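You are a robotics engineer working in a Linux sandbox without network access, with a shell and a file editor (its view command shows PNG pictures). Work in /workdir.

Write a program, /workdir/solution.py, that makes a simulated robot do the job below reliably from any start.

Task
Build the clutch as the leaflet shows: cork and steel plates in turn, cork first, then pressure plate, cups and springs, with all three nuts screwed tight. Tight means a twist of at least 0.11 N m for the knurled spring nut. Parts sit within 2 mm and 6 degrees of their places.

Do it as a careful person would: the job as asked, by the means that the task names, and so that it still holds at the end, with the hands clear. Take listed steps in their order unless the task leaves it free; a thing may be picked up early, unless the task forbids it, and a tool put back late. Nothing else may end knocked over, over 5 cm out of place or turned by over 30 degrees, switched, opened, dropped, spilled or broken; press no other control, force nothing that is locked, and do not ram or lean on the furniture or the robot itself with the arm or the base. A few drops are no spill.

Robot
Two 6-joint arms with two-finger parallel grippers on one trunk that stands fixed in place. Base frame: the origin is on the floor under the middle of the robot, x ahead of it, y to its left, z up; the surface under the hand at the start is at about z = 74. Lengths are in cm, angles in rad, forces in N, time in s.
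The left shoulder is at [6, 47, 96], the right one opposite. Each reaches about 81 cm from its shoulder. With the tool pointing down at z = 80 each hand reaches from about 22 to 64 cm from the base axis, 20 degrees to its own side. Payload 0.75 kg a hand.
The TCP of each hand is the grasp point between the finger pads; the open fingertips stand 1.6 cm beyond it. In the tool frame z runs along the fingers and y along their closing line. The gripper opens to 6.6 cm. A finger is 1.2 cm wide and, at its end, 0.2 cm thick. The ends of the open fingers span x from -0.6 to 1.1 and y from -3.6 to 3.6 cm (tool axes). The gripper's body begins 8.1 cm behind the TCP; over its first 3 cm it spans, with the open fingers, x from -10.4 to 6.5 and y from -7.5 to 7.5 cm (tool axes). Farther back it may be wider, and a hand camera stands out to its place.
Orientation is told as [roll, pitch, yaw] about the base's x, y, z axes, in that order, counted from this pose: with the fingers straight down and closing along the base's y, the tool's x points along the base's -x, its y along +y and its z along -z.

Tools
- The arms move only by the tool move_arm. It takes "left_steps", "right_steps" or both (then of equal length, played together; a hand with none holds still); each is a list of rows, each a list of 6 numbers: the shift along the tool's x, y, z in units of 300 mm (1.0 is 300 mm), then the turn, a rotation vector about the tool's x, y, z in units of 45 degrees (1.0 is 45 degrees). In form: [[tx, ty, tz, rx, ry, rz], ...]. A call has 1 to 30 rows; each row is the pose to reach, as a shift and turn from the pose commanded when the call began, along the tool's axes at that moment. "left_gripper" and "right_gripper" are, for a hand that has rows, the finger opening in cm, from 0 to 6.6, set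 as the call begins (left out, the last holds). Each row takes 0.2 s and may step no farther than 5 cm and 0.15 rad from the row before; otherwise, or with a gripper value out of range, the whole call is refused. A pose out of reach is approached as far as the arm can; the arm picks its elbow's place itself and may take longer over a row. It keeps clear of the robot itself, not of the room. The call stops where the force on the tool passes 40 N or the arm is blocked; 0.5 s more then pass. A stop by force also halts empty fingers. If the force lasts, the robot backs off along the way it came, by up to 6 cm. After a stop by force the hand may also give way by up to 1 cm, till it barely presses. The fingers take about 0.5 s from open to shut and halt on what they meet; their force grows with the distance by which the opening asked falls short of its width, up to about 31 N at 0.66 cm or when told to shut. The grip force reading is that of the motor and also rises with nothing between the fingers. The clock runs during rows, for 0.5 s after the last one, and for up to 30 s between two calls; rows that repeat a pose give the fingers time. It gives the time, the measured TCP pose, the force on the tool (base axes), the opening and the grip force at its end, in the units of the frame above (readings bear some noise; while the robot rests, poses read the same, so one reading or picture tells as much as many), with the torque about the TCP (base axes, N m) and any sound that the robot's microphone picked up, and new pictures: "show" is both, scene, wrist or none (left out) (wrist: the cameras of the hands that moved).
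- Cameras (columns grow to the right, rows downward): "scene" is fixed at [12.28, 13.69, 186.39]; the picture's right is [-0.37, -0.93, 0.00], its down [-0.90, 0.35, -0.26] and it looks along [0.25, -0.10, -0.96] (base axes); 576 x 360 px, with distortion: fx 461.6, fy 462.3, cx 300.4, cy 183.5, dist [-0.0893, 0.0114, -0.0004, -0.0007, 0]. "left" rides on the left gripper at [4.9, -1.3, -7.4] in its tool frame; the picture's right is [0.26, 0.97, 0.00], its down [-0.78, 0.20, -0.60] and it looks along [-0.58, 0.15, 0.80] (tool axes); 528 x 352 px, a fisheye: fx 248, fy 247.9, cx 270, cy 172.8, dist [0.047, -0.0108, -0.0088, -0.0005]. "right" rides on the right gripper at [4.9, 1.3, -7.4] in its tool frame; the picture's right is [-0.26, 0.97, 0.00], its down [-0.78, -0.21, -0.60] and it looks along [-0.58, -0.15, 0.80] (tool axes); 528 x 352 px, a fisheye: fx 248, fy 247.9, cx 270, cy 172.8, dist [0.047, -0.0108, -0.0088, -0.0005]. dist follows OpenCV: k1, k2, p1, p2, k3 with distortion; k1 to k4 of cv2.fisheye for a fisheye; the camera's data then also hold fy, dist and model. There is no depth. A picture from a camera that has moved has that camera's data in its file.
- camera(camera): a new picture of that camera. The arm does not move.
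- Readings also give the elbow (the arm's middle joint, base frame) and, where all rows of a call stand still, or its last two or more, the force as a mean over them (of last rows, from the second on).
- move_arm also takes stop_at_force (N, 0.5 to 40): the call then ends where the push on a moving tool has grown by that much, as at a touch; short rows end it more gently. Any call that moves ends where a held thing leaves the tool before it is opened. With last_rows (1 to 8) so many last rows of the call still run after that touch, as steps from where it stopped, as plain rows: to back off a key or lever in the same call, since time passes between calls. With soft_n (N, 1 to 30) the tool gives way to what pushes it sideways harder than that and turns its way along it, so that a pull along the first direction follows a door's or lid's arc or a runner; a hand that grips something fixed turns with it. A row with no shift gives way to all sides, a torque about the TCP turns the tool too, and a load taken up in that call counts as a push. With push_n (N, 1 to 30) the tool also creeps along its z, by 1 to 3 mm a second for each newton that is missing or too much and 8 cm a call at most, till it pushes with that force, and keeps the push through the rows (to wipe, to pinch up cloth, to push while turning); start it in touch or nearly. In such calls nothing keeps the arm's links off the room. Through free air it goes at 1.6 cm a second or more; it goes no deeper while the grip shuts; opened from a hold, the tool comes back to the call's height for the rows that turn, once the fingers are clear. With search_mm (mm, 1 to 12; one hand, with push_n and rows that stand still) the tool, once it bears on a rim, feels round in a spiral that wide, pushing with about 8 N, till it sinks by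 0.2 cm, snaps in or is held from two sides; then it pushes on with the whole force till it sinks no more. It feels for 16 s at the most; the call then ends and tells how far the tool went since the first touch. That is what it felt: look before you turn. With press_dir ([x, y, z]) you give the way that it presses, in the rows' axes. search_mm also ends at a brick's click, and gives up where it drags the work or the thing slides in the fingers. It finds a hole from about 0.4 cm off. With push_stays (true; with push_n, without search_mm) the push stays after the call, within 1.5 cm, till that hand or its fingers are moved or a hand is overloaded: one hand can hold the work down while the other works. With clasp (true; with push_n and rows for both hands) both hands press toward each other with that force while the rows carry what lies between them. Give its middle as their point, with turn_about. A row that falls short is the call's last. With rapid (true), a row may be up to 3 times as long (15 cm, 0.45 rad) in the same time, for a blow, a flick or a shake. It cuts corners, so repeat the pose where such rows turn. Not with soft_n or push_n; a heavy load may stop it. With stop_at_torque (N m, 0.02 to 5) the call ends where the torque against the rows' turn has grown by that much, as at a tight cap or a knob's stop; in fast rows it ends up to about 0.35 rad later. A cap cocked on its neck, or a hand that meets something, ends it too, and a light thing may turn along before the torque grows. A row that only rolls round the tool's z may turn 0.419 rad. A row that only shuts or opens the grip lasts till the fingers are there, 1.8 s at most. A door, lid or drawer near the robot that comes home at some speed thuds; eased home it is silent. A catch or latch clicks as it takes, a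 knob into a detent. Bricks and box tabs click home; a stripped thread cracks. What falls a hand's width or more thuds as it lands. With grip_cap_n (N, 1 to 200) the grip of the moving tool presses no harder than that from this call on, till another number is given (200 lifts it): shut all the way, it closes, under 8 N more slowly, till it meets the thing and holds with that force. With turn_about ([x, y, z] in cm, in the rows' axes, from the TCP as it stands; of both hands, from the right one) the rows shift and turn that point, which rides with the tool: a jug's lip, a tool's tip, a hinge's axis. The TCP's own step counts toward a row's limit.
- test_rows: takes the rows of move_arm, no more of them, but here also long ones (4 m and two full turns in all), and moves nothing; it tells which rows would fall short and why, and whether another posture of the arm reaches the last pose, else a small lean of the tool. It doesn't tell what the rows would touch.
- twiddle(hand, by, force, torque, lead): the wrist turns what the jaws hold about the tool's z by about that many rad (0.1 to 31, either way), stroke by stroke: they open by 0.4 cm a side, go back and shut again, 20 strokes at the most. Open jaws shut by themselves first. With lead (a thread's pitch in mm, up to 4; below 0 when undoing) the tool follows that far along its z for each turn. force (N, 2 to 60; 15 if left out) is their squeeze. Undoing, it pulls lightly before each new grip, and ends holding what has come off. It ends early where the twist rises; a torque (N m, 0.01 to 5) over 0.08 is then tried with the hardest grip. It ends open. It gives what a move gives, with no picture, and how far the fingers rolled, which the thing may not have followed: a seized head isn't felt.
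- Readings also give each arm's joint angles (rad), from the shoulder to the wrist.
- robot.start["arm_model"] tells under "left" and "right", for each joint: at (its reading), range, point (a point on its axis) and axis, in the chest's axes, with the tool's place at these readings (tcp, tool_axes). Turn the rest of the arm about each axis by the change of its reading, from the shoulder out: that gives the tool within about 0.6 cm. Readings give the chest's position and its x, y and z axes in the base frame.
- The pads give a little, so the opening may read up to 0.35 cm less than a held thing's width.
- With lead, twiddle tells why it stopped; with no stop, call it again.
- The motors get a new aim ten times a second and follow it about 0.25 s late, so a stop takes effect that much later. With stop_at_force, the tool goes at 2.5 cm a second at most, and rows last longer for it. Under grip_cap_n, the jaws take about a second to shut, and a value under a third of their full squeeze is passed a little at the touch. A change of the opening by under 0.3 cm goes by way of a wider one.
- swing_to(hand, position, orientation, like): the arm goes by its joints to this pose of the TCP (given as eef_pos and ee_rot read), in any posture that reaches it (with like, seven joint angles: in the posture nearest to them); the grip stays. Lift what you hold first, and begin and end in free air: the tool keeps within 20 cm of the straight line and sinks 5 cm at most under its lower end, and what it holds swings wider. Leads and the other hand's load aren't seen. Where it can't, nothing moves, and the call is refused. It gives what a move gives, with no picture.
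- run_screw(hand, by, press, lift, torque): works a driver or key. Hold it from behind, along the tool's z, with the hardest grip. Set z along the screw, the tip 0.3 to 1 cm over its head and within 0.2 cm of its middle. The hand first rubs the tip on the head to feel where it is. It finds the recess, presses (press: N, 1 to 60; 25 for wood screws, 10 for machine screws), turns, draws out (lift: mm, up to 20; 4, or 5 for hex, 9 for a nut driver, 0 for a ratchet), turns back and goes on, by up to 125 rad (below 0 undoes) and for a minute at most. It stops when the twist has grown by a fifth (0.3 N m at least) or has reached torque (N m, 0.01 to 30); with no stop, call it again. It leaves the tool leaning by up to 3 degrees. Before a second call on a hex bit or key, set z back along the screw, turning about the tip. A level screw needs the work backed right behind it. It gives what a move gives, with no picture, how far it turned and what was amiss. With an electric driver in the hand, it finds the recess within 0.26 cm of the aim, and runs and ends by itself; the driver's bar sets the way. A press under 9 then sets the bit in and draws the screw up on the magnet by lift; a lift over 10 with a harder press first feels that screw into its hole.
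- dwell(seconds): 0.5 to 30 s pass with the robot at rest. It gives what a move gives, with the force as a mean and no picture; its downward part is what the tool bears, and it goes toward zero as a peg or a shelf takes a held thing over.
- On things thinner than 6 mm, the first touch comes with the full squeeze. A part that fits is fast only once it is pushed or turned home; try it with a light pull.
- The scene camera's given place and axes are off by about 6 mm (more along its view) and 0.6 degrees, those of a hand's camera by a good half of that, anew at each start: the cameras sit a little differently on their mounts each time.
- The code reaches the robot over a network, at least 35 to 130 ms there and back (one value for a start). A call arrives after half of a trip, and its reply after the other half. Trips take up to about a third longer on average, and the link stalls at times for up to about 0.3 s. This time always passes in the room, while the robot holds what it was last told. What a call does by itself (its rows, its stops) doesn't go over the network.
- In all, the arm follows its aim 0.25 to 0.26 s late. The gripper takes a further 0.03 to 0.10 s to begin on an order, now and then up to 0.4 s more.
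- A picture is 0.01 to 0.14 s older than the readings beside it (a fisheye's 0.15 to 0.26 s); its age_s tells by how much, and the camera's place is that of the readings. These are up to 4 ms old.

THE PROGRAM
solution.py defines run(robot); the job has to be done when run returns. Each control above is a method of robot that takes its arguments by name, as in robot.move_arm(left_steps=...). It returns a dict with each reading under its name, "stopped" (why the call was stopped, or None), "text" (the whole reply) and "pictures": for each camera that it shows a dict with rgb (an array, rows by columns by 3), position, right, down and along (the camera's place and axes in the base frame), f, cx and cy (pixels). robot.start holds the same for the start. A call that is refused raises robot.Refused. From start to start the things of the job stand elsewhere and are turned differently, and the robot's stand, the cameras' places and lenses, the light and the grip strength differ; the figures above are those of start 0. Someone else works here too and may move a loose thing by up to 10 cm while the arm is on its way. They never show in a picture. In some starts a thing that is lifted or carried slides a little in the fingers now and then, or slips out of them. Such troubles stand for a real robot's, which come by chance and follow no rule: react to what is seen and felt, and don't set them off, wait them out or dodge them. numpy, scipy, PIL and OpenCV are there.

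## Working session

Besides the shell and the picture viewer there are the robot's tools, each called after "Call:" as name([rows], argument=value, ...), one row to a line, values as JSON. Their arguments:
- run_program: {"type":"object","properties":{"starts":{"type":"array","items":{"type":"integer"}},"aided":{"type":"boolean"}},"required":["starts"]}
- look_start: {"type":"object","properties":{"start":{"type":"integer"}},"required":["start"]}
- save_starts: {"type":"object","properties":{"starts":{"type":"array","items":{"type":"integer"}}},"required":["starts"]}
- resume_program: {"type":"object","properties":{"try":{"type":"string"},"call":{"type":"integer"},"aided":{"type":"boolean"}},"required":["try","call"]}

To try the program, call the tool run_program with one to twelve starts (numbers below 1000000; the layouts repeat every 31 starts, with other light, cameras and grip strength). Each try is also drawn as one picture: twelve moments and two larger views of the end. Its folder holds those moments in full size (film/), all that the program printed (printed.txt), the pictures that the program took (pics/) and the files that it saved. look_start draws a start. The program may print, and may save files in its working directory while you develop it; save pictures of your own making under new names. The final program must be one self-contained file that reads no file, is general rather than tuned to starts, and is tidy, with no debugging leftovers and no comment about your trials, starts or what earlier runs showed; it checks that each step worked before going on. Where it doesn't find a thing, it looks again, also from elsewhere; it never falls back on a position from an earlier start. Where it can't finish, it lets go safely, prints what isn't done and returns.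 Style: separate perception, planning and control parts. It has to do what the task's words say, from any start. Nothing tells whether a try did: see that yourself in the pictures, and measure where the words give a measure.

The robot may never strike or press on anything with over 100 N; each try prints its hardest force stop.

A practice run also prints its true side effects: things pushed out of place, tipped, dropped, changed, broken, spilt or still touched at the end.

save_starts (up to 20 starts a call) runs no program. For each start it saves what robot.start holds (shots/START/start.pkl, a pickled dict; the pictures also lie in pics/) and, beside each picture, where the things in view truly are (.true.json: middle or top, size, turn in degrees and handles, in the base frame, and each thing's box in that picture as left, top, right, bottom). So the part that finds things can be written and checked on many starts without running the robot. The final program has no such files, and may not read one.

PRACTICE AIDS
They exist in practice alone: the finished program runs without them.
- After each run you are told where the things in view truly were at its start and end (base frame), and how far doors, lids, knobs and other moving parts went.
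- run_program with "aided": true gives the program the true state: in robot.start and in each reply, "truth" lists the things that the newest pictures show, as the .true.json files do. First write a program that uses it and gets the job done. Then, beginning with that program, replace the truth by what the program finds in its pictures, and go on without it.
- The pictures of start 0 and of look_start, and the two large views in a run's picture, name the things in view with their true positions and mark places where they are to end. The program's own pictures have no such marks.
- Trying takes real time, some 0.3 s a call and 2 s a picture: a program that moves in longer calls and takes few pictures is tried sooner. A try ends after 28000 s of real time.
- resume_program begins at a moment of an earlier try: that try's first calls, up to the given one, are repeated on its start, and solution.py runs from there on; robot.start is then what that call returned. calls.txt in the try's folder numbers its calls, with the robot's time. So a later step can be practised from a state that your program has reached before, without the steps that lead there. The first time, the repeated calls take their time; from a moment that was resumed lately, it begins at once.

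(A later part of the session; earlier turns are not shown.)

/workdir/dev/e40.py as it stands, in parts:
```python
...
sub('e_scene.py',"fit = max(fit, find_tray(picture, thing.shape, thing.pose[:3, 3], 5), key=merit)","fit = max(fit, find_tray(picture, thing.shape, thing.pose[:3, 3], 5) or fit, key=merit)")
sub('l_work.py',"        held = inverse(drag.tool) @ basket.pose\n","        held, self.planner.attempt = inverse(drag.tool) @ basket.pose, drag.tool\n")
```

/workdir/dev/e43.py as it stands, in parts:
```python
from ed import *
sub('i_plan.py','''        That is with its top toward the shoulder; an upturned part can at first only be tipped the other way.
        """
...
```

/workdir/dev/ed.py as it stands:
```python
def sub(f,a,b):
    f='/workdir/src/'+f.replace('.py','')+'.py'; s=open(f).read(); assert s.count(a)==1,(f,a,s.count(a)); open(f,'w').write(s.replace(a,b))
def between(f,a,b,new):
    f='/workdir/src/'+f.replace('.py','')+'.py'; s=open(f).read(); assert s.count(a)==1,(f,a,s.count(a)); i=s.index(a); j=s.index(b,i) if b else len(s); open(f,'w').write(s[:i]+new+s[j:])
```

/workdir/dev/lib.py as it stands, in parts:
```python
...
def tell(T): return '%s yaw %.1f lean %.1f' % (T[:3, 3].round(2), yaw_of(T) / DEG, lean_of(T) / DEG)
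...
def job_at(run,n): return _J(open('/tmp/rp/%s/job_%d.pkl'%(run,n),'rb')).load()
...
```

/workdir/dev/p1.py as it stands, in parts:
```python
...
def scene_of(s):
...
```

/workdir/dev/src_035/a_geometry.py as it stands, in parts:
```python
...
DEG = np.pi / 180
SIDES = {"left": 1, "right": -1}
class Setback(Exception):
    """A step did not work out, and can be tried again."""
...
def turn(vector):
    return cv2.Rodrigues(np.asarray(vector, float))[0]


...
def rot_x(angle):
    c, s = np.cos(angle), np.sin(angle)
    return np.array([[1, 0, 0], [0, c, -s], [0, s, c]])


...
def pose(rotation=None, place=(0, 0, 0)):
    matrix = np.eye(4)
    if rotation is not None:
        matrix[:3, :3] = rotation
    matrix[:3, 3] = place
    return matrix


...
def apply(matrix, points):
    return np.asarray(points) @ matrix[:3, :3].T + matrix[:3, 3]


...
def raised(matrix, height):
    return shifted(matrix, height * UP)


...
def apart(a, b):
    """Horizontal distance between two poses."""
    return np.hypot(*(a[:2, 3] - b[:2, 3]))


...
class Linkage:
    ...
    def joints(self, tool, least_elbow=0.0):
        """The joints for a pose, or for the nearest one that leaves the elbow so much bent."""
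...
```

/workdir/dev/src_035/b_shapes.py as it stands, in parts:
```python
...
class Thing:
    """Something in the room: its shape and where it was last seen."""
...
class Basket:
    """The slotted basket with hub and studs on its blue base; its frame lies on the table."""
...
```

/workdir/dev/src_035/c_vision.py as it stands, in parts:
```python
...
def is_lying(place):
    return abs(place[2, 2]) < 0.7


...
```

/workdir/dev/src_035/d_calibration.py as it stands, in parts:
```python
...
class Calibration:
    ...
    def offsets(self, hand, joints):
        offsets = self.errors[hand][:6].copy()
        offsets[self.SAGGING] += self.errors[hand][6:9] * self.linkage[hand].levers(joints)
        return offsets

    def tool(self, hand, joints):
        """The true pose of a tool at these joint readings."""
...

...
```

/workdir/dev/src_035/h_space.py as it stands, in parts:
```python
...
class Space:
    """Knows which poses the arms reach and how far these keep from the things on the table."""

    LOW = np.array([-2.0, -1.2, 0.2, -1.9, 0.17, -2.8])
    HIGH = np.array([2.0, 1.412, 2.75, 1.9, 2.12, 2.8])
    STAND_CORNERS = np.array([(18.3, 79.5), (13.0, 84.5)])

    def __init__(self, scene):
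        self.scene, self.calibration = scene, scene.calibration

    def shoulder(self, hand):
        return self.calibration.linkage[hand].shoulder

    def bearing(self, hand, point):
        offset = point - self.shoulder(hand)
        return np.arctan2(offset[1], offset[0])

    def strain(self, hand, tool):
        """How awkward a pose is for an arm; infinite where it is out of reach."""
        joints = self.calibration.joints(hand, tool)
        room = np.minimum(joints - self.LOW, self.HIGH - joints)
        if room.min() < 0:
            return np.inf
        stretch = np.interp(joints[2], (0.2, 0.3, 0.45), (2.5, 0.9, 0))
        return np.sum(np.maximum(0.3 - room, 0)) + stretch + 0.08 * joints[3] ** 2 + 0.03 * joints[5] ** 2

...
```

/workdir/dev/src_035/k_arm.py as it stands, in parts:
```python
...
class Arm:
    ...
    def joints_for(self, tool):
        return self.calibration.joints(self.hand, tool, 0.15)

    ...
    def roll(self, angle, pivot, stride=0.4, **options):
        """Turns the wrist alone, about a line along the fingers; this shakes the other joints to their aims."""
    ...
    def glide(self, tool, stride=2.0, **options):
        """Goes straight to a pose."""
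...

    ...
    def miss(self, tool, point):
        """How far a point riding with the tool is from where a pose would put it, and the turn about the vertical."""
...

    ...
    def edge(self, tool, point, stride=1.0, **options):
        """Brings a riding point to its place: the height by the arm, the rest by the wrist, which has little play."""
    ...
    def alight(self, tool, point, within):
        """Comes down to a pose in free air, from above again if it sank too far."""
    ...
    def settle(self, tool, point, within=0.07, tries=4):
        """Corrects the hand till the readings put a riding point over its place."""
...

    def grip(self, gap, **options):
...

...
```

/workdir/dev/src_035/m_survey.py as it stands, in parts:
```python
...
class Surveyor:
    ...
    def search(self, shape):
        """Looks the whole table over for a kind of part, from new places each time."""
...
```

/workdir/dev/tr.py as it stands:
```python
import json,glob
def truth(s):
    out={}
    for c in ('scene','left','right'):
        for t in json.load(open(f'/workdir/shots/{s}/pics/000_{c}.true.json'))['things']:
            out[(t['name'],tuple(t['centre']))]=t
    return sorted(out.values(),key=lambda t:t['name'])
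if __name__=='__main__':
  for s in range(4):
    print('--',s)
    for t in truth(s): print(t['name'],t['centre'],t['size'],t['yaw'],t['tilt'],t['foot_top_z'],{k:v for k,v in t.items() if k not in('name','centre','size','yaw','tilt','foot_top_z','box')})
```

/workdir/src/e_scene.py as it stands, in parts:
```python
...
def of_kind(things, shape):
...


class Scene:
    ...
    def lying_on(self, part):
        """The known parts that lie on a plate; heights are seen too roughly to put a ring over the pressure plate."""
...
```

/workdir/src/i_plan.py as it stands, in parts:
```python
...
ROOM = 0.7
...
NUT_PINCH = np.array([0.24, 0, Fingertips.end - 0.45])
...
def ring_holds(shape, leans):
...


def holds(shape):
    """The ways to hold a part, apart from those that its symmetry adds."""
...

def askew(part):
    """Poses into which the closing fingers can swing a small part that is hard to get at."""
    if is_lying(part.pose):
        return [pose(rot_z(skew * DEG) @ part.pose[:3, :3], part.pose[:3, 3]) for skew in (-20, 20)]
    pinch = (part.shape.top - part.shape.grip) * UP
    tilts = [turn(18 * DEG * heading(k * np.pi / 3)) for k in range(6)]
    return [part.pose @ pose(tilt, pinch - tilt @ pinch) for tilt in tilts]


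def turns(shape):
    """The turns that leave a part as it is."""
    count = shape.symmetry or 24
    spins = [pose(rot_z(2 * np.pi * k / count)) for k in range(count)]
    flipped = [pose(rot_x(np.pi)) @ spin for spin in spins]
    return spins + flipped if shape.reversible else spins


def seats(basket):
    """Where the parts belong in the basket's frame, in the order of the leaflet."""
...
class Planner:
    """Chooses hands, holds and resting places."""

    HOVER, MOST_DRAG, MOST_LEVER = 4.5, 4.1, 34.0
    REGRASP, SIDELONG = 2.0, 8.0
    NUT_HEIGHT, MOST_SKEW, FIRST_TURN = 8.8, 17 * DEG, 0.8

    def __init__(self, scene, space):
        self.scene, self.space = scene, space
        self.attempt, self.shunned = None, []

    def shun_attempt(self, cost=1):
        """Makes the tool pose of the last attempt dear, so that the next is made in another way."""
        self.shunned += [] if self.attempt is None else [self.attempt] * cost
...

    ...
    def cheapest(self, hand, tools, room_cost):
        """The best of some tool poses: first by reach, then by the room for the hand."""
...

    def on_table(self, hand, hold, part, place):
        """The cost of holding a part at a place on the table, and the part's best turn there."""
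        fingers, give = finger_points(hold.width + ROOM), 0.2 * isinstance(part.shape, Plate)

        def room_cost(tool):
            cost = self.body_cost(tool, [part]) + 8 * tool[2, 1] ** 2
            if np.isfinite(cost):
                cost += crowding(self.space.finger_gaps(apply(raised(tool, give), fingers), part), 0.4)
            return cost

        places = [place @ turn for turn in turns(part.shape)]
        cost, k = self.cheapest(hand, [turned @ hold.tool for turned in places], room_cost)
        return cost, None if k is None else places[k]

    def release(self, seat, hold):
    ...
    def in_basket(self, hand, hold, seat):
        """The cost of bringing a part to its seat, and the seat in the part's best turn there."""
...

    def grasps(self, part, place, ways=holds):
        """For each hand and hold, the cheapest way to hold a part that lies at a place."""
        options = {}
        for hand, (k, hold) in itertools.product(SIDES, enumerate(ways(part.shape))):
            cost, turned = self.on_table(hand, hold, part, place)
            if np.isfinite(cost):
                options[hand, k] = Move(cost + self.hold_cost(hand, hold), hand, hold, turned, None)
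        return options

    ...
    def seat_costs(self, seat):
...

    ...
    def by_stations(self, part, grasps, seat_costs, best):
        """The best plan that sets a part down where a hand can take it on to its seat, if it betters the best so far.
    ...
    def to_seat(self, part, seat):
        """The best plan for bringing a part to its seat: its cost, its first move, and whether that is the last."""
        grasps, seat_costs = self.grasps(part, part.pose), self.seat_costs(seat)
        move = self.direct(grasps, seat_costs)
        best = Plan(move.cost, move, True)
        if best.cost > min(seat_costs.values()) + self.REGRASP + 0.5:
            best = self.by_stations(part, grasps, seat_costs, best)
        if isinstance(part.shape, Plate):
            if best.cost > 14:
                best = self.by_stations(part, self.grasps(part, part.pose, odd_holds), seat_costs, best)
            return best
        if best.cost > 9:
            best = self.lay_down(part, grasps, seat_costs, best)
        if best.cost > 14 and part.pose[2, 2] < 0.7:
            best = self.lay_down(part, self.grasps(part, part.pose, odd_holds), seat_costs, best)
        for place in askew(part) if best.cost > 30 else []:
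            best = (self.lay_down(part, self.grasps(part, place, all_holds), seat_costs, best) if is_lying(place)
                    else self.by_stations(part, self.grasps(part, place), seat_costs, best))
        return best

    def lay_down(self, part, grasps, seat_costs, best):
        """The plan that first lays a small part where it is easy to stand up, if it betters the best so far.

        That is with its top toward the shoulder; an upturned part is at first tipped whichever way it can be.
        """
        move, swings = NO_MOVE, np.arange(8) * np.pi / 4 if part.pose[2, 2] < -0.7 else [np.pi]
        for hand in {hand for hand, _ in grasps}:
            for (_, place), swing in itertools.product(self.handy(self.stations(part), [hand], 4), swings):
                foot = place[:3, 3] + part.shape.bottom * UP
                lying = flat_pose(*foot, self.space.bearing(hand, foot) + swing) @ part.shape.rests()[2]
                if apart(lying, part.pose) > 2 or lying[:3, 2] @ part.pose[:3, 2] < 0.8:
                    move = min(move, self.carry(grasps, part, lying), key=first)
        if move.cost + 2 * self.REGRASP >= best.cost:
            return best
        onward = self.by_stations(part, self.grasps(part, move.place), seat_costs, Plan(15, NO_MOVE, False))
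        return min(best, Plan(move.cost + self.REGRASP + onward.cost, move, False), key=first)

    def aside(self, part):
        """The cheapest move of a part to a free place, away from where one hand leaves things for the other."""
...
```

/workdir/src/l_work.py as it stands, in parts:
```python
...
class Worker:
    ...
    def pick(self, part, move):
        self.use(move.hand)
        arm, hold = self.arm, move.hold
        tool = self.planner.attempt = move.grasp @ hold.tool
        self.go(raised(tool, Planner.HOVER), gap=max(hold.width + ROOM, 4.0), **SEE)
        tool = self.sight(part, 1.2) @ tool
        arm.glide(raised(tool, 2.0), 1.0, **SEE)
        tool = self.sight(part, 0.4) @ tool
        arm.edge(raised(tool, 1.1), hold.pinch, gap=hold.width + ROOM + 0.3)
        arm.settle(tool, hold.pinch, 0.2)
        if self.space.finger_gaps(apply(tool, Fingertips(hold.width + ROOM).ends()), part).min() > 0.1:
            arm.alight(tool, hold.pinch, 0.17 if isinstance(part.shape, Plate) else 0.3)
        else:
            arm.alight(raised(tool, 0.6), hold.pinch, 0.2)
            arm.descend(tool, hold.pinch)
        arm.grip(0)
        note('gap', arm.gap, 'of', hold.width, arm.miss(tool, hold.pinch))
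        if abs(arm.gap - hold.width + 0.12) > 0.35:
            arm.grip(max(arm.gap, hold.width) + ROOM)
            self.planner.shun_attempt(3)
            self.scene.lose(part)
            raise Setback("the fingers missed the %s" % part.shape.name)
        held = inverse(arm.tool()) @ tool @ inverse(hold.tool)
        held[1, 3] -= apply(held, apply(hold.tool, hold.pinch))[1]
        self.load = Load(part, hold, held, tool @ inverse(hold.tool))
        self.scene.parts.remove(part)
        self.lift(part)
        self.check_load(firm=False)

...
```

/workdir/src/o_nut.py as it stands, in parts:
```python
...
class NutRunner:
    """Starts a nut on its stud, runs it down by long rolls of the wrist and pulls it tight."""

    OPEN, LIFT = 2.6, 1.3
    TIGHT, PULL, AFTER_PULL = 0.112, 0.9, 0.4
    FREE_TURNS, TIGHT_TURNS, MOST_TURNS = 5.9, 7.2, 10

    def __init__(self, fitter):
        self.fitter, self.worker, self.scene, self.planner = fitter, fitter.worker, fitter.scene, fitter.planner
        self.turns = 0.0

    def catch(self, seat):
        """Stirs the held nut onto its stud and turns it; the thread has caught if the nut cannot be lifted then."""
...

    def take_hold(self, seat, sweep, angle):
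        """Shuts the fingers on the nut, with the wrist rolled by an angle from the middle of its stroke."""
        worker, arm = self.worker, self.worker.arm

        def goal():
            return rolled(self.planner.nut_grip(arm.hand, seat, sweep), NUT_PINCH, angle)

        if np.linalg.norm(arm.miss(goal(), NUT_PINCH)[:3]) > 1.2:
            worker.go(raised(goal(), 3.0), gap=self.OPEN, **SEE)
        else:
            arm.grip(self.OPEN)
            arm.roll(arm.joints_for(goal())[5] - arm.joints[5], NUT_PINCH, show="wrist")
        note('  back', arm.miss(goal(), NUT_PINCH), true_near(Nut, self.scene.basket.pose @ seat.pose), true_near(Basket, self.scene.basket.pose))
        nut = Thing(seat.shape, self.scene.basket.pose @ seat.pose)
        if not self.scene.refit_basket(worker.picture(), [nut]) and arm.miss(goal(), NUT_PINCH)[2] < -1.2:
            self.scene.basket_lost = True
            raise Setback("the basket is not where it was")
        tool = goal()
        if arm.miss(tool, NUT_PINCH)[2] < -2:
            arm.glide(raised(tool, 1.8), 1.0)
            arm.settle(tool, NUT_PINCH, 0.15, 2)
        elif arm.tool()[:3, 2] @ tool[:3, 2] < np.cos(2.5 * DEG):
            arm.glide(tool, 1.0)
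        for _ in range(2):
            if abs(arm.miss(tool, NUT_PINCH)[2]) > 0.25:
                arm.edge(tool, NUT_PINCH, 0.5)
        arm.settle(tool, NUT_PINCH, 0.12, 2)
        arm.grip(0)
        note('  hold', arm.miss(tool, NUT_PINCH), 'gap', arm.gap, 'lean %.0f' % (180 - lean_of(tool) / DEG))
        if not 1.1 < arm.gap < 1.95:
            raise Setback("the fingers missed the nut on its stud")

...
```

```bash
cd /workdir/dev && sed -n 60,80p ../src/d_calibration.py; grep -n "def refit_held" -A22 ../src/e_scene.py; nproc; for a in "037_start425 60" "034_start394 60" "034_start397 60" "037_start427 60" "034_start393 60" "037_start432 60" "037_start433 60" "037_start428 60"; do python3 rp.py $a >/dev/null 2>&1 & done; wait; cat > w5.py <<'E'
from lib import *
for run,n in [('037_start456',337)]+[(r,60) for r in ('037_start425','034_start394','034_start397','037_start428','037_start427','034_start393','037_start432','037_start433')]:
    try: cal=job_at(run,n).scene.calibration
    except Exception as e: print(run,e);continue
    print(run,int(run[9:])%31,[(cal.offsets(h,np.array([0,1.36,.5,0,.7,0]))/DEG) for h in SIDES])
E
python3 w5.py
```

```text
    def joints(self, hand, tool, least_elbow=0.0):
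        """The joint readings at which a tool truly has this pose."""
        true = self.linkage[hand].joints(tool, least_elbow)
        return true - self.offsets(hand, true - self.offsets(hand, true))

    def picture(self, shot):
        """A shot as a picture at its true pose, with the fingers masked out."""
        tool = self.tool(shot.hand, shot.joints)
        picture = Picture(shot.data, tool @ self.lens(shot.hand))
        for hull in Fingertips(shot.gap).hulls():
            picture.hide(apply(tool, hull))
        return picture

    def learn_mount(self, shot):
        """Finds how the camera sits from the open fingertips in its picture, until one has shown them well."""
        mount = self.mount[shot.hand]
        if self.mount_support[shot.hand] > 0.7:
            return
        fit = find_fingertips(Picture(shot.data, mount), shot.gap)
        note('mount', shot.hand, fit.pose[:3, 3], '%.2f' % fit.support)
242:    def refit_held(self, picture, tool, shape, held, firm):
243-        """Fits a part in the fingers anew; if it was `firm` there, only clear signs show that it has slid."""
244-        spreads = np.array([0.25, 0.06, 0.2, 1.5 * DEG, 3 * DEG, 1.5 * DEG])
245-        prior, passes = in_axes(np.diag(spreads ** -2), held[:3, :3]), (2, 1.5, 1, 0.8, 0.7)
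246-        steps = np.arange(-0.5, 0.51, 0.1)
247-        poses = np.array([tool @ pose(None, (x, 0, z)) @ held for x in steps for z in steps[1::2]])
248-        start = poses[np.argmax(edge_scores(picture, shape, poses, 1.5))]
249-        loose = best_turned(picture, shape, fit_shape(picture, shape, tool @ held, prior, passes, start), prior)
250-        if not firm:
251-            return loose
252-        tight = fit_shape(picture, shape, tool @ held, 12 * prior, passes[2:])
253-        return loose if loose.support > tight.support + 0.07 else tight
254-
255-    def refit_basket(self, picture, screens=(), settled=False):
256-        """Fits the basket anew, and tells whether it is there; if `settled` it was just seen from about here."""
257-        basket = self.basket
258-        shape = Screened(basket.shape, basket.pose, screens, picture.camera)
259-        if settled:
260-            fit = fit_shape(picture, shape, basket.pose, doubt(0.08, 0.08, 0.3, 0.4), (1.5, 1, 0.8, 0.7))
261-        else:
262-            fit = nearby_fit(picture, shape, basket.pose, doubt(0.3, 0.2, 0.5, 1))
263-        if not settled and fit.support < 0.45:
264-            poses = slid(basket.pose, 1.6, 0.2, np.arange(-10, 11, 2.5) * DEG)
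2
037_start456 22 [array([-1.76,  0.19, -0.31,  7.01,  3.92, -5.69]), array([ 1.09,  0.38, -0.66, -0.86,  0.67, -0.18])]
037_start425 22 [array([-1.88,  0.11, -0.26,  7.04,  3.87, -5.72]), array([ 1.1 ,  0.47, -0.84, -0.77,  0.88, -0.01])]
034_start394 22 [array([-1.88,  0.19, -0.36,  7.  ,  3.96, -5.78]), array([ 1.05,  0.42, -0.67, -0.78,  0.68, -0.16])]
034_start397 25 [array([ 0.31, -0.07, -0.2 , -1.05, -0.81, -2.74]), array([-0.6 ,  0.12, -0.32,  1.24,  0.25,  0.5 ])]
037_start428 25 [array([ 0.34, -0.17, -0.14, -1.09, -0.81, -2.71]), array([-0.62,  0.01, -0.15,  1.29,  0.2 ,  0.53])]
037_start427 24 [array([ 2.38, -0.39,  0.3 , -4.78,  1.92, -0.86]), array([-0.05, -0.19,  0.11,  1.42, -0.32,  3.67])]
034_start393 21 [array([ 0.19, -0.27,  0.16, -0.57,  0.12,  0.52]), array([-0.1 , -0.1 ,  0.03,  0.11,  0.91, -3.84])]
037_start432 29 [array([-0.78,  0.07, -0.34,  2.45,  0.07,  1.87]), array([-1.23, -0.01, -0.23,  3.09,  0.84, -0.1 ])]
037_start433 30 [array([-0.74,  0.24, -0.47,  1.48, -0.6 , -1.02]), array([ 0.46,  0.21, -0.29, -1.68, -0.33, -0.01])]
```

```bash
cd /workdir/dev && cat ed.py; cp -r ../src src_037; cat > e47.py <<'E'
from ed import *
sub('h_space.py','''    STAND_CORNERS = np.array([(18.3, 79.5), (13.0, 84.5)])
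''','''    SURE_SHOULDER = 1.33
    STAND_CORNERS = np.array([(18.3, 79.5), (13.0, 84.5)])
''')
sub('h_space.py','''        self.scene, self.calibration = scene, scene.calibration
''','''        self.scene, self.calibration = scene, scene.calibration
        self.shoulder_end = dict.fromkeys(SIDES, self.HIGH[1])

    def heed_halt(self, hand, joints):
        """Notes that an arm got no lower than this; a shoulder can be at its end sooner than it reads."""
        if joints[1] > self.SURE_SHOULDER:
            self.shoulder_end[hand] = joints[1] - 0.015
''')
sub('h_space.py','''        stretch = np.interp(joints[2], (0.2, 0.3, 0.45), (2.5, 0.9, 0))
''','''        stretch = (np.interp(joints[2], (0.2, 0.3, 0.45), (2.5, 0.9, 0)) + 8 * (joints[1] > self.shoulder_end[hand])
                   + np.interp(joints[1], (self.SURE_SHOULDER, self.HIGH[1]), (0, 2.5)))
''')
between('i_plan.py','def askew(part):','def turns(shape):','')
sub('i_plan.py','''    def on_table(self, hand, hold, part, place):
        """The cost of holding a part at a place on the table, and the part's best turn there."""
''','''    def on_table(self, hand, hold, part, place, skew=0.0):
        """The cost of holding a part at a place on the table, and the part's best turn there.

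        With a skew, the hand comes so much askew that the closing fingers swing the part into that turn.
        """
''')
sub('i_plan.py','''        places = [place @ turn for turn in turns(part.shape)]
        cost, k = self.cheapest(hand, [turned @ hold.tool for turned in places], room_cost)
        return cost, None if k is None else places[k]
''','''        pinch = apply(hold.tool, hold.pinch)
        swings = [pose(rot_x(angle), pinch - rot_x(angle) @ pinch) for angle in sorted({-skew, skew})]
        places = [place @ turn @ swing for turn in turns(part.shape) for swing in swings]
        cost, k = self.cheapest(hand, [turned @ hold.tool for turned in places], room_cost)
        return cost + 3 * skew, None if k is None else places[k]
''')
sub('i_plan.py','def grasps(self, part, place, ways=holds):','def grasps(self, part, place, ways=holds, skew=0.0):')
sub('i_plan.py','''            cost, turned = self.on_table(hand, hold, part, place)
            if np.isfinite(cost):''','''            cost, turned = self.on_table(hand, hold, part, place, skew)
            if np.isfinite(cost):''')
sub('i_plan.py','''        if best.cost > 9:
            best = self.lay_down(part, grasps, seat_costs, best)
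''','''        swings_well = isinstance(part.shape, Spring) and is_lying(part.pose)
        if best.cost > 7 and swings_well:
            best = self.by_stations(part, self.grasps(part, part.pose, holds, self.SKEW), seat_costs, best)
        if best.cost > 9:
            best = self.lay_down(part, grasps, seat_costs, best)
''')
between('i_plan.py','        for place in askew(part) if','    def lay_down(','''        if best.cost > 30:
            way, ways = (self.lay_down, all_holds) if is_lying(part.pose) else (self.by_stations, holds)
            best = way(part, self.grasps(part, part.pose, ways, self.SKEW), seat_costs, best)
        return best

''')
sub('i_plan.py','    REGRASP, SIDELONG = 2.0, 8.0\n','    REGRASP, SIDELONG, SKEW = 2.0, 8.0, 20 * DEG\n')
sub('l_work.py','''            arm.grip(max(arm.gap, hold.width) + ROOM)
            self.planner.shun_attempt(3)
''','''            if arm.miss(tool, hold.pinch)[2] < -0.4:
                self.space.heed_halt(arm.hand, arm.joints)
            arm.grip(max(arm.gap, hold.width) + ROOM)
            self.planner.shun_attempt(3)
''')
sub('o_nut.py','''            arm.grip(self.OPEN)
            arm.roll(arm.joints_for(goal())[5] - arm.joints[5], NUT_PINCH, show="wrist")
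''','''            self.roll_back(goal())
''')
sub('o_nut.py','''    def take_hold(self, seat, sweep, angle):''','''    def roll_back(self, tool):
        """Lets the nut go and rolls the wrist to a pose, high enough for the open fingers to clear the knob."""
        arm = self.worker.arm
        arm.grip(self.OPEN)
        sunk = arm.miss(tool, NUT_PINCH)[2]
        if sunk > 0.35:
            arm.edge(raised(arm.tool(), sunk), NUT_PINCH, 0.5)
        arm.roll(arm.joints_for(tool)[5] - arm.joints[5], NUT_PINCH, stop_at_torque=self.SNAG, show="wrist")
        if arm.reply["stopped"]:
            self.scene.basket_lost = True
            raise Setback("the open fingers caught on something")

    def take_hold(self, seat, sweep, angle):''')
sub('o_nut.py','    OPEN, LIFT = 2.6, 1.3\n','    OPEN, LIFT, SNAG = 2.6, 1.3, 0.5\n')
between('o_nut.py','''            arm.settle(tool, NUT_PINCH, 0.15, 2)
''','        arm.grip(0)\n','''        elif arm.tool()[:3, 2] @ tool[:3, 2] < np.cos(2.5 * DEG):
            arm.glide(tool, 1.0)
        arm.settle(tool, NUT_PINCH, 0.12, 2)
        if abs(arm.miss(tool, NUT_PINCH)[2]) > 0.27:
            arm.alight(raised(tool, 0.05), NUT_PINCH, 0.35)
''')
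E
python3 e47.py; cd ..; diff -r dev/src_037 src | grep -c '^[<>]'; sed -n 44,92p src/o_nut.py; grep -n "askew" src/*; ./build.sh && python3 dev/lint.py
```

```text
def sub(f,a,b):
    f='/workdir/src/'+f.replace('.py','')+'.py'; s=open(f).read(); assert s.count(a)==1,(f,a,s.count(a)); open(f,'w').write(s.replace(a,b))
def between(f,a,b,new):
    f='/workdir/src/'+f.replace('.py','')+'.py'; s=open(f).read(); assert s.count(a)==1,(f,a,s.count(a)); i=s.index(a); j=s.index(b,i) if b else len(s); open(f,'w').write(s[:i]+new+s[j:])
72
                fitter.back_off(seat, fitter.OVER_STUDS)
            if self.catch(seat):
                return fitter.leave(3.0)
        self.scene.basket_lost = True
        raise Setback("the nut's thread did not catch")

    def roll_back(self, tool):
        """Lets the nut go and rolls the wrist to a pose, high enough for the open fingers to clear the knob."""
        arm = self.worker.arm
        arm.grip(self.OPEN)
        sunk = arm.miss(tool, NUT_PINCH)[2]
        if sunk > 0.35:
            arm.edge(raised(arm.tool(), sunk), NUT_PINCH, 0.5)
        arm.roll(arm.joints_for(tool)[5] - arm.joints[5], NUT_PINCH, stop_at_torque=self.SNAG, show="wrist")
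        if arm.reply["stopped"]:
            self.scene.basket_lost = True
            raise Setback("the open fingers caught on something")

    def take_hold(self, seat, sweep, angle):
        """Shuts the fingers on the nut, with the wrist rolled by an angle from the middle of its stroke."""
        worker, arm = self.worker, self.worker.arm

        def goal():
            return rolled(self.planner.nut_grip(arm.hand, seat, sweep), NUT_PINCH, angle)

        if np.linalg.norm(arm.miss(goal(), NUT_PINCH)[:3]) > 1.2:
            worker.go(raised(goal(), 3.0), gap=self.OPEN, **SEE)
        else:
            self.roll_back(goal())
        note('  back', arm.miss(goal(), NUT_PINCH), true_near(Nut, self.scene.basket.pose @ seat.pose), true_near(Basket, self.scene.basket.pose))
        nut = Thing(seat.shape, self.scene.basket.pose @ seat.pose)
        if not self.scene.refit_basket(worker.picture(), [nut]) and arm.miss(goal(), NUT_PINCH)[2] < -1.2:
            self.scene.basket_lost = True
            raise Setback("the basket is not where it was")
        tool = goal()
        if arm.miss(tool, NUT_PINCH)[2] < -2:
            arm.glide(raised(tool, 1.8), 1.0)
        elif arm.tool()[:3, 2] @ tool[:3, 2] < np.cos(2.5 * DEG):
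            arm.glide(tool, 1.0)
        arm.settle(tool, NUT_PINCH, 0.12, 2)
        if abs(arm.miss(tool, NUT_PINCH)[2]) > 0.27:
            arm.alight(raised(tool, 0.05), NUT_PINCH, 0.35)
        arm.grip(0)
        note('  hold', arm.miss(tool, NUT_PINCH), 'gap', arm.gap, 'lean %.0f' % (180 - lean_of(tool) / DEG))
        if not 1.1 < arm.gap < 1.95:
            raise Setback("the fingers missed the nut on its stud")

    def spin(self, seat, most):
        """One long stroke of the wrist alone; gives its angle."""
src/i_plan.py:135:        With a skew, the hand comes so much askew that the closing fingers swing the part into that turn.
3300 solution.py
unused def run 3294
unused arg edges eye 319
unused arg edges eye 388
unused arg edges eye 414
unused arg edges eye 478
unused arg edges eye 495
undefined set()
lines 3301 >120: 0 max 120
```

```bash
cd /workdir/dev && (python3 p1.py $(seq 0 2 30) > /tmp/pa.txt 2>&1 & python3 p1.py $(seq 1 2 29) > /tmp/pb.txt 2>&1; wait); cat /tmp/pa.txt /tmp/pb.txt | sort -n | python3 -c "
import sys,re
for l in sys.stdin:
    P=l.strip().split(' | ');o=[p for p in P if 'NONE' in p or 'D[' in p or 'W(' in p or any(float(c)>4 for c in re.findall(r':([0-9.]+)',p))]
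    print(P[0][:26],' | '.join(o))
"
```

```text
0 [50.5  8.6] cpu 25 co l0 nu ~r54:9.5>l12:0.4 [l 4/6 2.6]
1 [51.7 13. ] cpu 30 co l0 
2 [42.3  9.1] cpu 17 co l0 
3 [52.   2.9] cpu 10 co l1 
4 [47.  24.1] cpu 26 co l0 
5 [44.9  9.3] cpu 40 co l0 cu ~l0:6.5>~l-54:4.1>l0:0.0
6 [46.5 19. ] cpu 29 co l0 sp ~l66:5.4>l0:0.0
7 [48.7 13.7] cpu 49 co l0 cu D[-4.1  0. ]l12l42:1.8 | nu ~l-90:13.4>~l58:6.3>l0:0.0 [l 0/0 2.6]
8 [52.8  3.3] cpu 17 co l1 
9 [51.2 24.5] cpu 28 co l0 
10 [ 47.6 -10.2] cpu 43 co 
11 [46.8 19.3] cpu 27 co l 
12 [47.3 18.4] cpu 27 co l 
13 [42.3  9.2] cpu 11 co l 
14 [58.6 13.5] cpu 30 co l 
15 [44.4  4. ] cpu 10 co l 
16 [47.95 16.05] cpu 33 co sp D[-3.6  2.1]l0l36:1.3
17 [55.4 -0.5] cpu 19 co l 
18 [51.5 24. ] cpu 26 co l 
19 [45.3 -1.1] cpu 11 co l 
20 [38.   4.2] cpu 11 co l 
21 [55.  28.9] cpu 31 co l nu ~l0:14.8>~l58:6.3>l0:0.0 [l 0/0 2.6]
22 [38.4 12.9] cpu 19 co l 
23 [52.6 15.2] cpu 25 co l 
24 [50.7 17.8] cpu 35 co l 
25 [53.8 24.4] cpu 33 co l sp ~l62:8.9>l0:0.0
26 [45.9 20.2] cpu 30 co l 
27 [53.9  3.5] cpu 18 co l cu ~l54:6.9>r30:0.7
28 [39.7 19.8] cpu 27 co l 
29 [53.02  2.02] cpu 84 co st A(0.0 [ 43. -49.  74.])r0:10.3_>D[1.9 1.9]r36D[-3.8 -3.8]r36r30:1.8 | st A(0.0)l22:5.0
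30 [50.4 13.2] cpu 37 co l sp ~l66:5.3>l0:0.0
```

```bash
cd /workdir/dev && grep "^29" /tmp/pb.txt; grep "MOVE\|SETBACK\|ASIDE\|MAKE" ../runs/037_start432/notes.txt | cut -c1-150 | head -20; grep -n "def lying_on" -B14 -A18 ../src/e_scene.py; cat > w5.py <<'E'
from p1 import *
sc=scene_of(29);pl=Planner(sc,Space(sc));S=seats(Basket());sc.basket.shape.mounted.append(Thing(S[0].shape,S[0].pose))
sc.parts.remove(min(of_kind(sc.parts,CorkPlate),key=lambda p:pl.to_seat(p,S[0]).cost))
for p in sc.parts:
    if isinstance(p.shape,Plate): print(p.shape.name,tell(p.pose),[o.shape.name for o in sc.lying_on(p)])
lid=of_kind(sc.parts,PressurePlate)[0];lid.pose=pl.aside(lid).place
print({(h,round(holds(S[1].shape)[k].lean/DEG),k):round(c,1) for (h,k),c in pl.seat_costs(S[1]).items() if np.isfinite(c)})
for it in range(2):
  for p in of_kind(sc.parts,SteelPlate):
    plan=pl.to_seat(p,S[1]);print(tell(p.pose),[o.shape.name for o in sc.lying_on(p)],plan.cost,plan.move.hand,plan.move.place is not None and tell(plan.move.place))
    if plan.move.place is not None and not sc.lying_on(p): q=(p,plan)
  q[0].pose=q[1].move.place
E
python3 w5.py
```

```text
29 [53.02  2.02] cpu 84 co l-15:1.2 | st A(0.0 [ 43. -49.  74.])r0:10.3_>D[1.9 1.9]r36D[-3.8 -3.8]r36r30:1.8 | co l-15:1.2 | st r30:2.1 | co l-15:1.3 | st A(0.0)l22:5.0 | co l-15:1.4 | pr r30:1.6 | cu l30:0.8 | cu l22:0.5 | cu r22:0.7 | sp l30:0.8 | sp l-22:0.7 | sp r30:0.8 | nu l30:0.8 [l 21/27 0.9] | nu  [l 12/15 2.6] | nu  [l 21/26 0.9]
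[39] MOVE cork plate 1.16 left -15 True [41.82 41.58 76.58] yaw 23.9 lean 0.2
[75] ASIDE pressure plate 0.01 right
[91] MOVE steel plate 7.12 right 0 False [ 41.58 -22.19  76.43] yaw -10.1 lean 3.2
[103] MOVE steel plate 6.39 left 30 True [ 38.01 -12.45  75.51] yaw 60.5 lean 0.3
[114] SETBACK the fingers missed the steel plate
[117] MOVE steel plate 4.90 left 22 True [ 37.84 -12.69  75.45] yaw -0.6 lean 5.1
[129] SETBACK the fingers missed the steel plate
[132] MOVE steel plate 2.34 left 22 True [ 35.35 -10.68  75.05] yaw -25.9 lean 11.1
[152] MOVE cork plate 1.19 left -15 True [55.41 27.77 76.6 ] yaw -9.2 lean 0.3
[167] MOVE steel plate 7.45 right 8 False [ 42.43 -35.95  76.5 ] yaw 6.2 lean 2.5
[182] MOVE steel plate 5.79 left 22 True [ 38.07 -12.33  75.53] yaw 45.3 lean 0.5
[192] SETBACK a part slipped out of the fingers
[193] MOVE steel plate 5.02 left 30 True [ 38.1  -12.31  75.68] yaw 45.0 lean 0.3
[201] SETBACK the fingers missed the steel plate
[204] MOVE steel plate 1.80 left 22 True [ 36.3  -12.57  75.05] yaw -11.4 lean 4.9
[217] SETBACK the steel plate does not fit in as it is held
[224] MOVE steel plate 1.30 left 22 True [58.23 22.17 76.55] yaw -119.6 lean 0.3
[230] SETBACK the steel plate slipped out
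[233] MOVE steel plate 1.51 left 22 True [57.77 21.66 76.41] yaw 3.2 lean 1.0
[254] MOVE cork plate 1.24 left -15 True [41.78 27.76 76.48] yaw -21.1 lean 0.2
82-        return apart(part.pose, self.basket.pose) < Basket.wall_outer + part.shape.size * isinstance(part.shape, Plate)
83-
84-    def under_gear(self, shape, place):
85-        """How far a part at a place reaches in under the basket's gear."""
86-        points = apply(inverse(self.basket.pose) @ place, arc(shape.size - 0.5, 0, 36)[0])
87-        return Basket.gear - np.hypot(*points[points[:, 2] < Basket.floor - 1, :2].T).min(initial=np.inf)
88-
89-    def lose(self, part):
90-        """Keeps only a lead to a part that is not as it was thought to be; over the basket it may be in its seat."""
91-        if part in self.parts:
92-            self.parts.remove(part)
93-        self.leads.append(part)
94-        self.seat_unchecked |= self.is_on_basket(part)
95-
96:    def lying_on(self, part):
97-        """The known parts that lie on a plate; heights are seen too roughly to put a ring over the pressure plate."""
98-        def lies_on(other):
99-            if isinstance(other.shape, Sleeve):
100-                return apart(other.pose, part.pose) < part.shape.outer and other.pose[2, 3] > part.pose[2, 3] + 0.3
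101-            favour = 0.7 * (isinstance(other.shape, PressurePlate) - isinstance(part.shape, PressurePlate))
102-            overlap = (other.pose[:3, 3] + part.pose[:3, 3]) / 2
103-            return (apart(other.pose, part.pose) < part.shape.outer + other.shape.outer + 0.2
104-                    and height_at(other.pose, overlap) + favour > height_at(part.pose, overlap))
105-
106-        return [other for other in self.parts if isinstance(part.shape, Plate) and other is not part and lies_on(other)]
107-
108-    def things(self):
109-        return [*self.trays.values(), *filter(None, (self.basket, self.leaflet)), *self.parts]
110-
111-    def lid_is_on(self):
112-        """Whether the pressure plate is built in."""
113-        return self.basket is not None and bool(of_kind(self.basket.shape.mounted, PressurePlate))
114-
cork plate [41.7 27.7 76.6] yaw -81.0 lean 0.0 []
cork plate [41.7 41.5 76.6] yaw -96.0 lean 0.0 []
cork plate [55.3 41.5 76.6] yaw -75.0 lean 0.0 []
pressure plate [ 41.7  -21.5   76.88] yaw -151.0 lean 0.0 []
steel plate [ 41.6 -22.3  76.5] yaw -70.0 lean 0.0 ['pressure plate']
steel plate [ 42.5 -36.   76.5] yaw -53.0 lean 0.0 []
steel plate [ 56.1 -35.   76.5] yaw -76.0 lean 0.0 []
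{('left', 22, 3): np.float64(1.2), ('left', 30, 4): np.float64(1.4), ('left', 22, 9): np.float64(1.2), ('left', 30, 10): np.float64(1.4)}
[ 41.6 -22.3  76.5] yaw -70.0 lean 0.0 [] 10.45907293169092 right [39.54 -1.94 74.2 ] yaw 150.0 lean 0.0
[ 42.5 -36.   76.5] yaw -53.0 lean 0.0 [] 10.277801986845201 right [39.54 -1.94 74.2 ] yaw 150.0 lean 0.0
[ 56.1 -35.   76.5] yaw -76.0 lean 0.0 [] 10.349880947244097 right [39.54 -1.94 74.2 ] yaw 150.0 lean 0.0
[ 41.6 -22.3  76.5] yaw -70.0 lean 0.0 [] inf right False
[ 42.5 -36.   76.5] yaw -53.0 lean 0.0 [] inf right False
[39.54 -1.94 74.2 ] yaw 150.0 lean 0.0 ['spring'] 5.033301935771208 left False
```

```bash
cd /workdir/dev && grep -n "inner" ../src/b_shapes.py | head; cat > e48.py <<'E'
from ed import *
sub('e_scene.py','''                return apart(other.pose, part.pose) < part.shape.outer and other.pose[2, 3] > part.pose[2, 3] + 0.3
''','''                return (part.shape.inner - 1 < apart(other.pose, part.pose) < part.shape.outer
                        and other.pose[2, 3] > part.pose[2, 3] + 0.3)
''')
E
python3 e48.py; python3 p1.py 29 14 17 8 27 & cat > w5.py <<'E'
from p1 import *
for s in (29,14,17,8,27,3):
  sc=scene_of(s);pl=Planner(sc,Space(sc));S=seats(Basket());sc.basket.shape.mounted.append(Thing(S[0].shape,S[0].pose))
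  print(s,[(h,round(k.lean/DEG),round(float(c),1)) for h in SIDES for k in ring_holds(S[1].shape,(15,22,30,34,38,42)) for c in [pl.in_basket(h,k,S[1])[0]] if np.isfinite(c)])
E
python3 w5.py; wait; cat /workdir/runs/03[0-7]_start*/notes.txt | grep "MOVE\|LAID steel\|SETBACK" | python3 -c "
import sys,re,collections
last=None;R=collections.defaultdict(list)
for l in sys.stdin:
    m=re.search(r'MOVE (.*?) (\S+) (left|right|None) (\S+) (True|False)',l)
    if m: last=m[4] if m[1]=='steel plate' and m[5]=='True' else None;continue
    m=re.search(r'LAID steel plate hang (\S+)',l)
    if last: R[last].append('ok' if m and float(m[1])<.3 else 'hang' if m else l.split('SETBACK')[-1][:22].strip());last=None
for k,v in R.items(): print(k,collections.Counter(v))
"
```

```text
123:    half_depth, inner, outer, top, peg_top = 13.55, 19.65, 13.45, 1.4, 2.3
131:        ends = sorted((self.side * self.outer, -self.side * self.inner))
243:        return joined([arc(self.inner, 0, 60), arc(self.outer, 0, 80)])
251:                          self.inner - np.hypot(points[:, 0], points[:, 1]))
258:    inner, outer, thick = 3.75, 5.08, 0.3
260:    pad_inner, pad_outer, pad_half_angle = 3.76, 5.04, 8 * DEG
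263:        half, inside, outside = self.pad_half_angle, self.pad_inner, self.pad_outer
273:    """A ring with six inner teeth."""
276:    inner, outer, thick, least_share = 3.61, 4.955, 0.2, 0.88
281:        sector = [arc(self.inner, 0, 14, 0.16, np.pi / 3 - 0.16), arc(self.tooth_end, 0, 5, -0.09, 0.09),
29 [('left', 22, 1.2), ('left', 30, 1.4), ('left', 34, 1.5), ('left', 38, 1.7), ('left', 42, 2.0), ('left', 22, 1.2), ('left', 30, 1.4), ('left', 34, 1.5), ('left', 38, 1.7), ('left', 42, 2.0), ('right', 34, 2.6), ('right', 38, 1.8), ('right', 42, 2.0), ('right', 38, 4.7), ('right', 42, 2.2)]
14 [('left', 15, 1.4), ('left', 22, 1.1), ('left', 30, 1.4), ('left', 34, 1.6), ('left', 38, 1.7), ('left', 42, 1.9), ('left', 15, 1.0), ('left', 22, 1.1), ('left', 30, 1.4), ('left', 34, 1.6), ('left', 38, 1.7), ('left', 42, 1.9)]
17 [('left', 30, 2.6), ('left', 34, 1.7), ('left', 38, 1.8), ('left', 42, 1.9), ('left', 30, 1.5), ('left', 34, 1.6), ('left', 38, 1.7), ('left', 42, 1.9), ('right', 30, 1.5), ('right', 34, 1.6), ('right', 38, 1.7), ('right', 42, 1.9), ('right', 30, 1.5), ('right', 34, 1.6), ('right', 38, 1.7), ('right', 42, 1.9)]
8 [('left', 15, 2.8), ('left', 22, 1.2), ('left', 30, 1.4), ('left', 34, 1.5), ('left', 38, 1.7), ('left', 42, 2.0), ('left', 15, 1.5), ('left', 22, 1.1), ('left', 30, 1.4), ('left', 34, 1.6), ('left', 38, 1.7), ('left', 42, 1.9), ('right', 30, 1.5), ('right', 34, 1.6), ('right', 38, 1.7), ('right', 42, 1.9), ('right', 30, 1.8), ('right', 34, 1.6), ('right', 38, 1.7), ('right', 42, 1.9)]
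27 [('left', 22, 1.2), ('left', 30, 1.4), ('left', 34, 1.5), ('left', 38, 1.7), ('left', 42, 2.0), ('left', 15, 2.8), ('left', 22, 1.1), ('left', 30, 1.4), ('left', 34, 1.5), ('left', 38, 1.7), ('left', 42, 1.9), ('right', 30, 2.2), ('right', 34, 1.6), ('right', 38, 1.7), ('right', 42, 1.9), ('right', 34, 1.8), ('right', 38, 1.8), ('right', 42, 1.9)]
3 [('left', 15, 2.2), ('left', 22, 1.1), ('left', 30, 1.4), ('left', 34, 1.5), ('left', 38, 1.7), ('left', 42, 2.0), ('left', 15, 1.1), ('left', 22, 1.1), ('left', 30, 1.4), ('left', 34, 1.5), ('left', 38, 1.7), ('left', 42, 2.0), ('right', 30, 1.5), ('right', 34, 1.6), ('right', 38, 1.7), ('right', 42, 1.9), ('right', 30, 1.5), ('right', 34, 1.6), ('right', 38, 1.7), ('right', 42, 1.9)]
29 [54.9  3.9] cpu 48 co l-15:1.2 | st A(0.0 [ 43. -49.  74.])r0:10.3_>l22:5.0 | co l-15:1.2 | st r0:10.3_>l22:5.0 | co l-15:1.3 | st r0:10.5_>l22:5.0 | co l-15:1.4 | pr r42:2.1 | cu l30:0.8 | cu l22:0.5 | cu r30:0.8 | sp l30:0.7 | sp l22:0.5 | sp l-30:0.9 | nu l30:0.8 [l 22/28 0.8] | nu  [l 12/15 2.6] | nu  [l 21/26 0.9]
14 [58.6 13.5] cpu 27 co l0:0.6 | st A(0.3 [ 58. -37.  74.])l30:2.7 | co l0:0.6 | st r0:3.2>l15:1.2 | co l0:0.7 | st r0:3.3>l15:1.2 | co l0:0.8 | pr r0:3.2>l15:1.1 | cu l22:0.5 | cu l12:0.3 | cu l-22:0.7 | sp l22:0.5 | sp l12:0.3 | sp l42:1.2 | nu r0:2.6>l22:0.6 [l 15/20 2.6] | nu  [l 6/8 2.6] | nu  [l 10/14 2.6]
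17 [55.4 -0.5] cpu 17 co l30:1.7 | st A(0.0 [ 48. -53.  74.])r30:2.0 | co l30:1.7 | st r30:2.2 | co l30:1.7 | st r30:3.5 | co l0:3.7>l30:1.7 | pr r30:1.5 | cu ~l36:1.4 | cu l30:0.9 | cu l48:2.9 | sp l36:1.0 | sp l30:0.7 | sp r22:0.6 | nu r42:1.4 [r 30/39 0.6] | nu  [l 22/28 0.8] | nu  [r 20/26 1.0]
8 [52.8  3.3] cpu 15 co l15:1.0 | st r30:1.8 | co l15:1.0 | st r30:1.8 | co l15:1.1 | st r0:3.8>r30:1.8 | co l-15:1.1 | pr r30:1.5 | cu l22:0.6 | cu l12:0.4 | cu r30:0.9 | sp l22:0.6 | sp l12:0.5 | sp l22:0.7 | nu l30:0.7 [l 20/26 1.0] | nu  [l 10/12 2.6] | nu  [l 16/21 2.6]
27 [53.9  3.5] cpu 18 co l-15:1.2 | st A(0.0 [ 44. -47.  74.])r30:2.5 | co l15:1.2 | st r30:2.5 | co l-15:1.3 | st r30:2.9 | co l-15:1.4 | pr r42:2.1 | cu l30:0.7 | cu l22:0.5 | cu ~l54:6.9>r30:0.7 | sp l30:0.7 | sp l22:0.5 | sp l22:0.7 | nu l30:0.8 [l 21/27 0.9] | nu  [l 12/15 2.6] | nu  [l 18/22 1.2]
22 Counter({'ok': 8, 'a part slipped out of': 6, 'hang': 2, 'the fingers missed th': 2, 'the steel plate does': 1, 'the steel plate slipp': 1})
15 Counter({'ok': 35, 'a part slipped out of': 5, 'hang': 3, 'the steel plate is no': 1, 'the steel plate slipp': 1})
-15 Counter({'ok': 38, 'a part slipped out of': 10, 'hang': 7, 'stopped in row 2 (lef': 1, 'the fingers missed th': 1})
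30 Counter({'ok': 20, 'a part slipped out of': 13, 'hang': 3, 'the fingers missed th': 2, 'the steel plate slipp': 1, 'stopped in row 2 (rig': 1})
```

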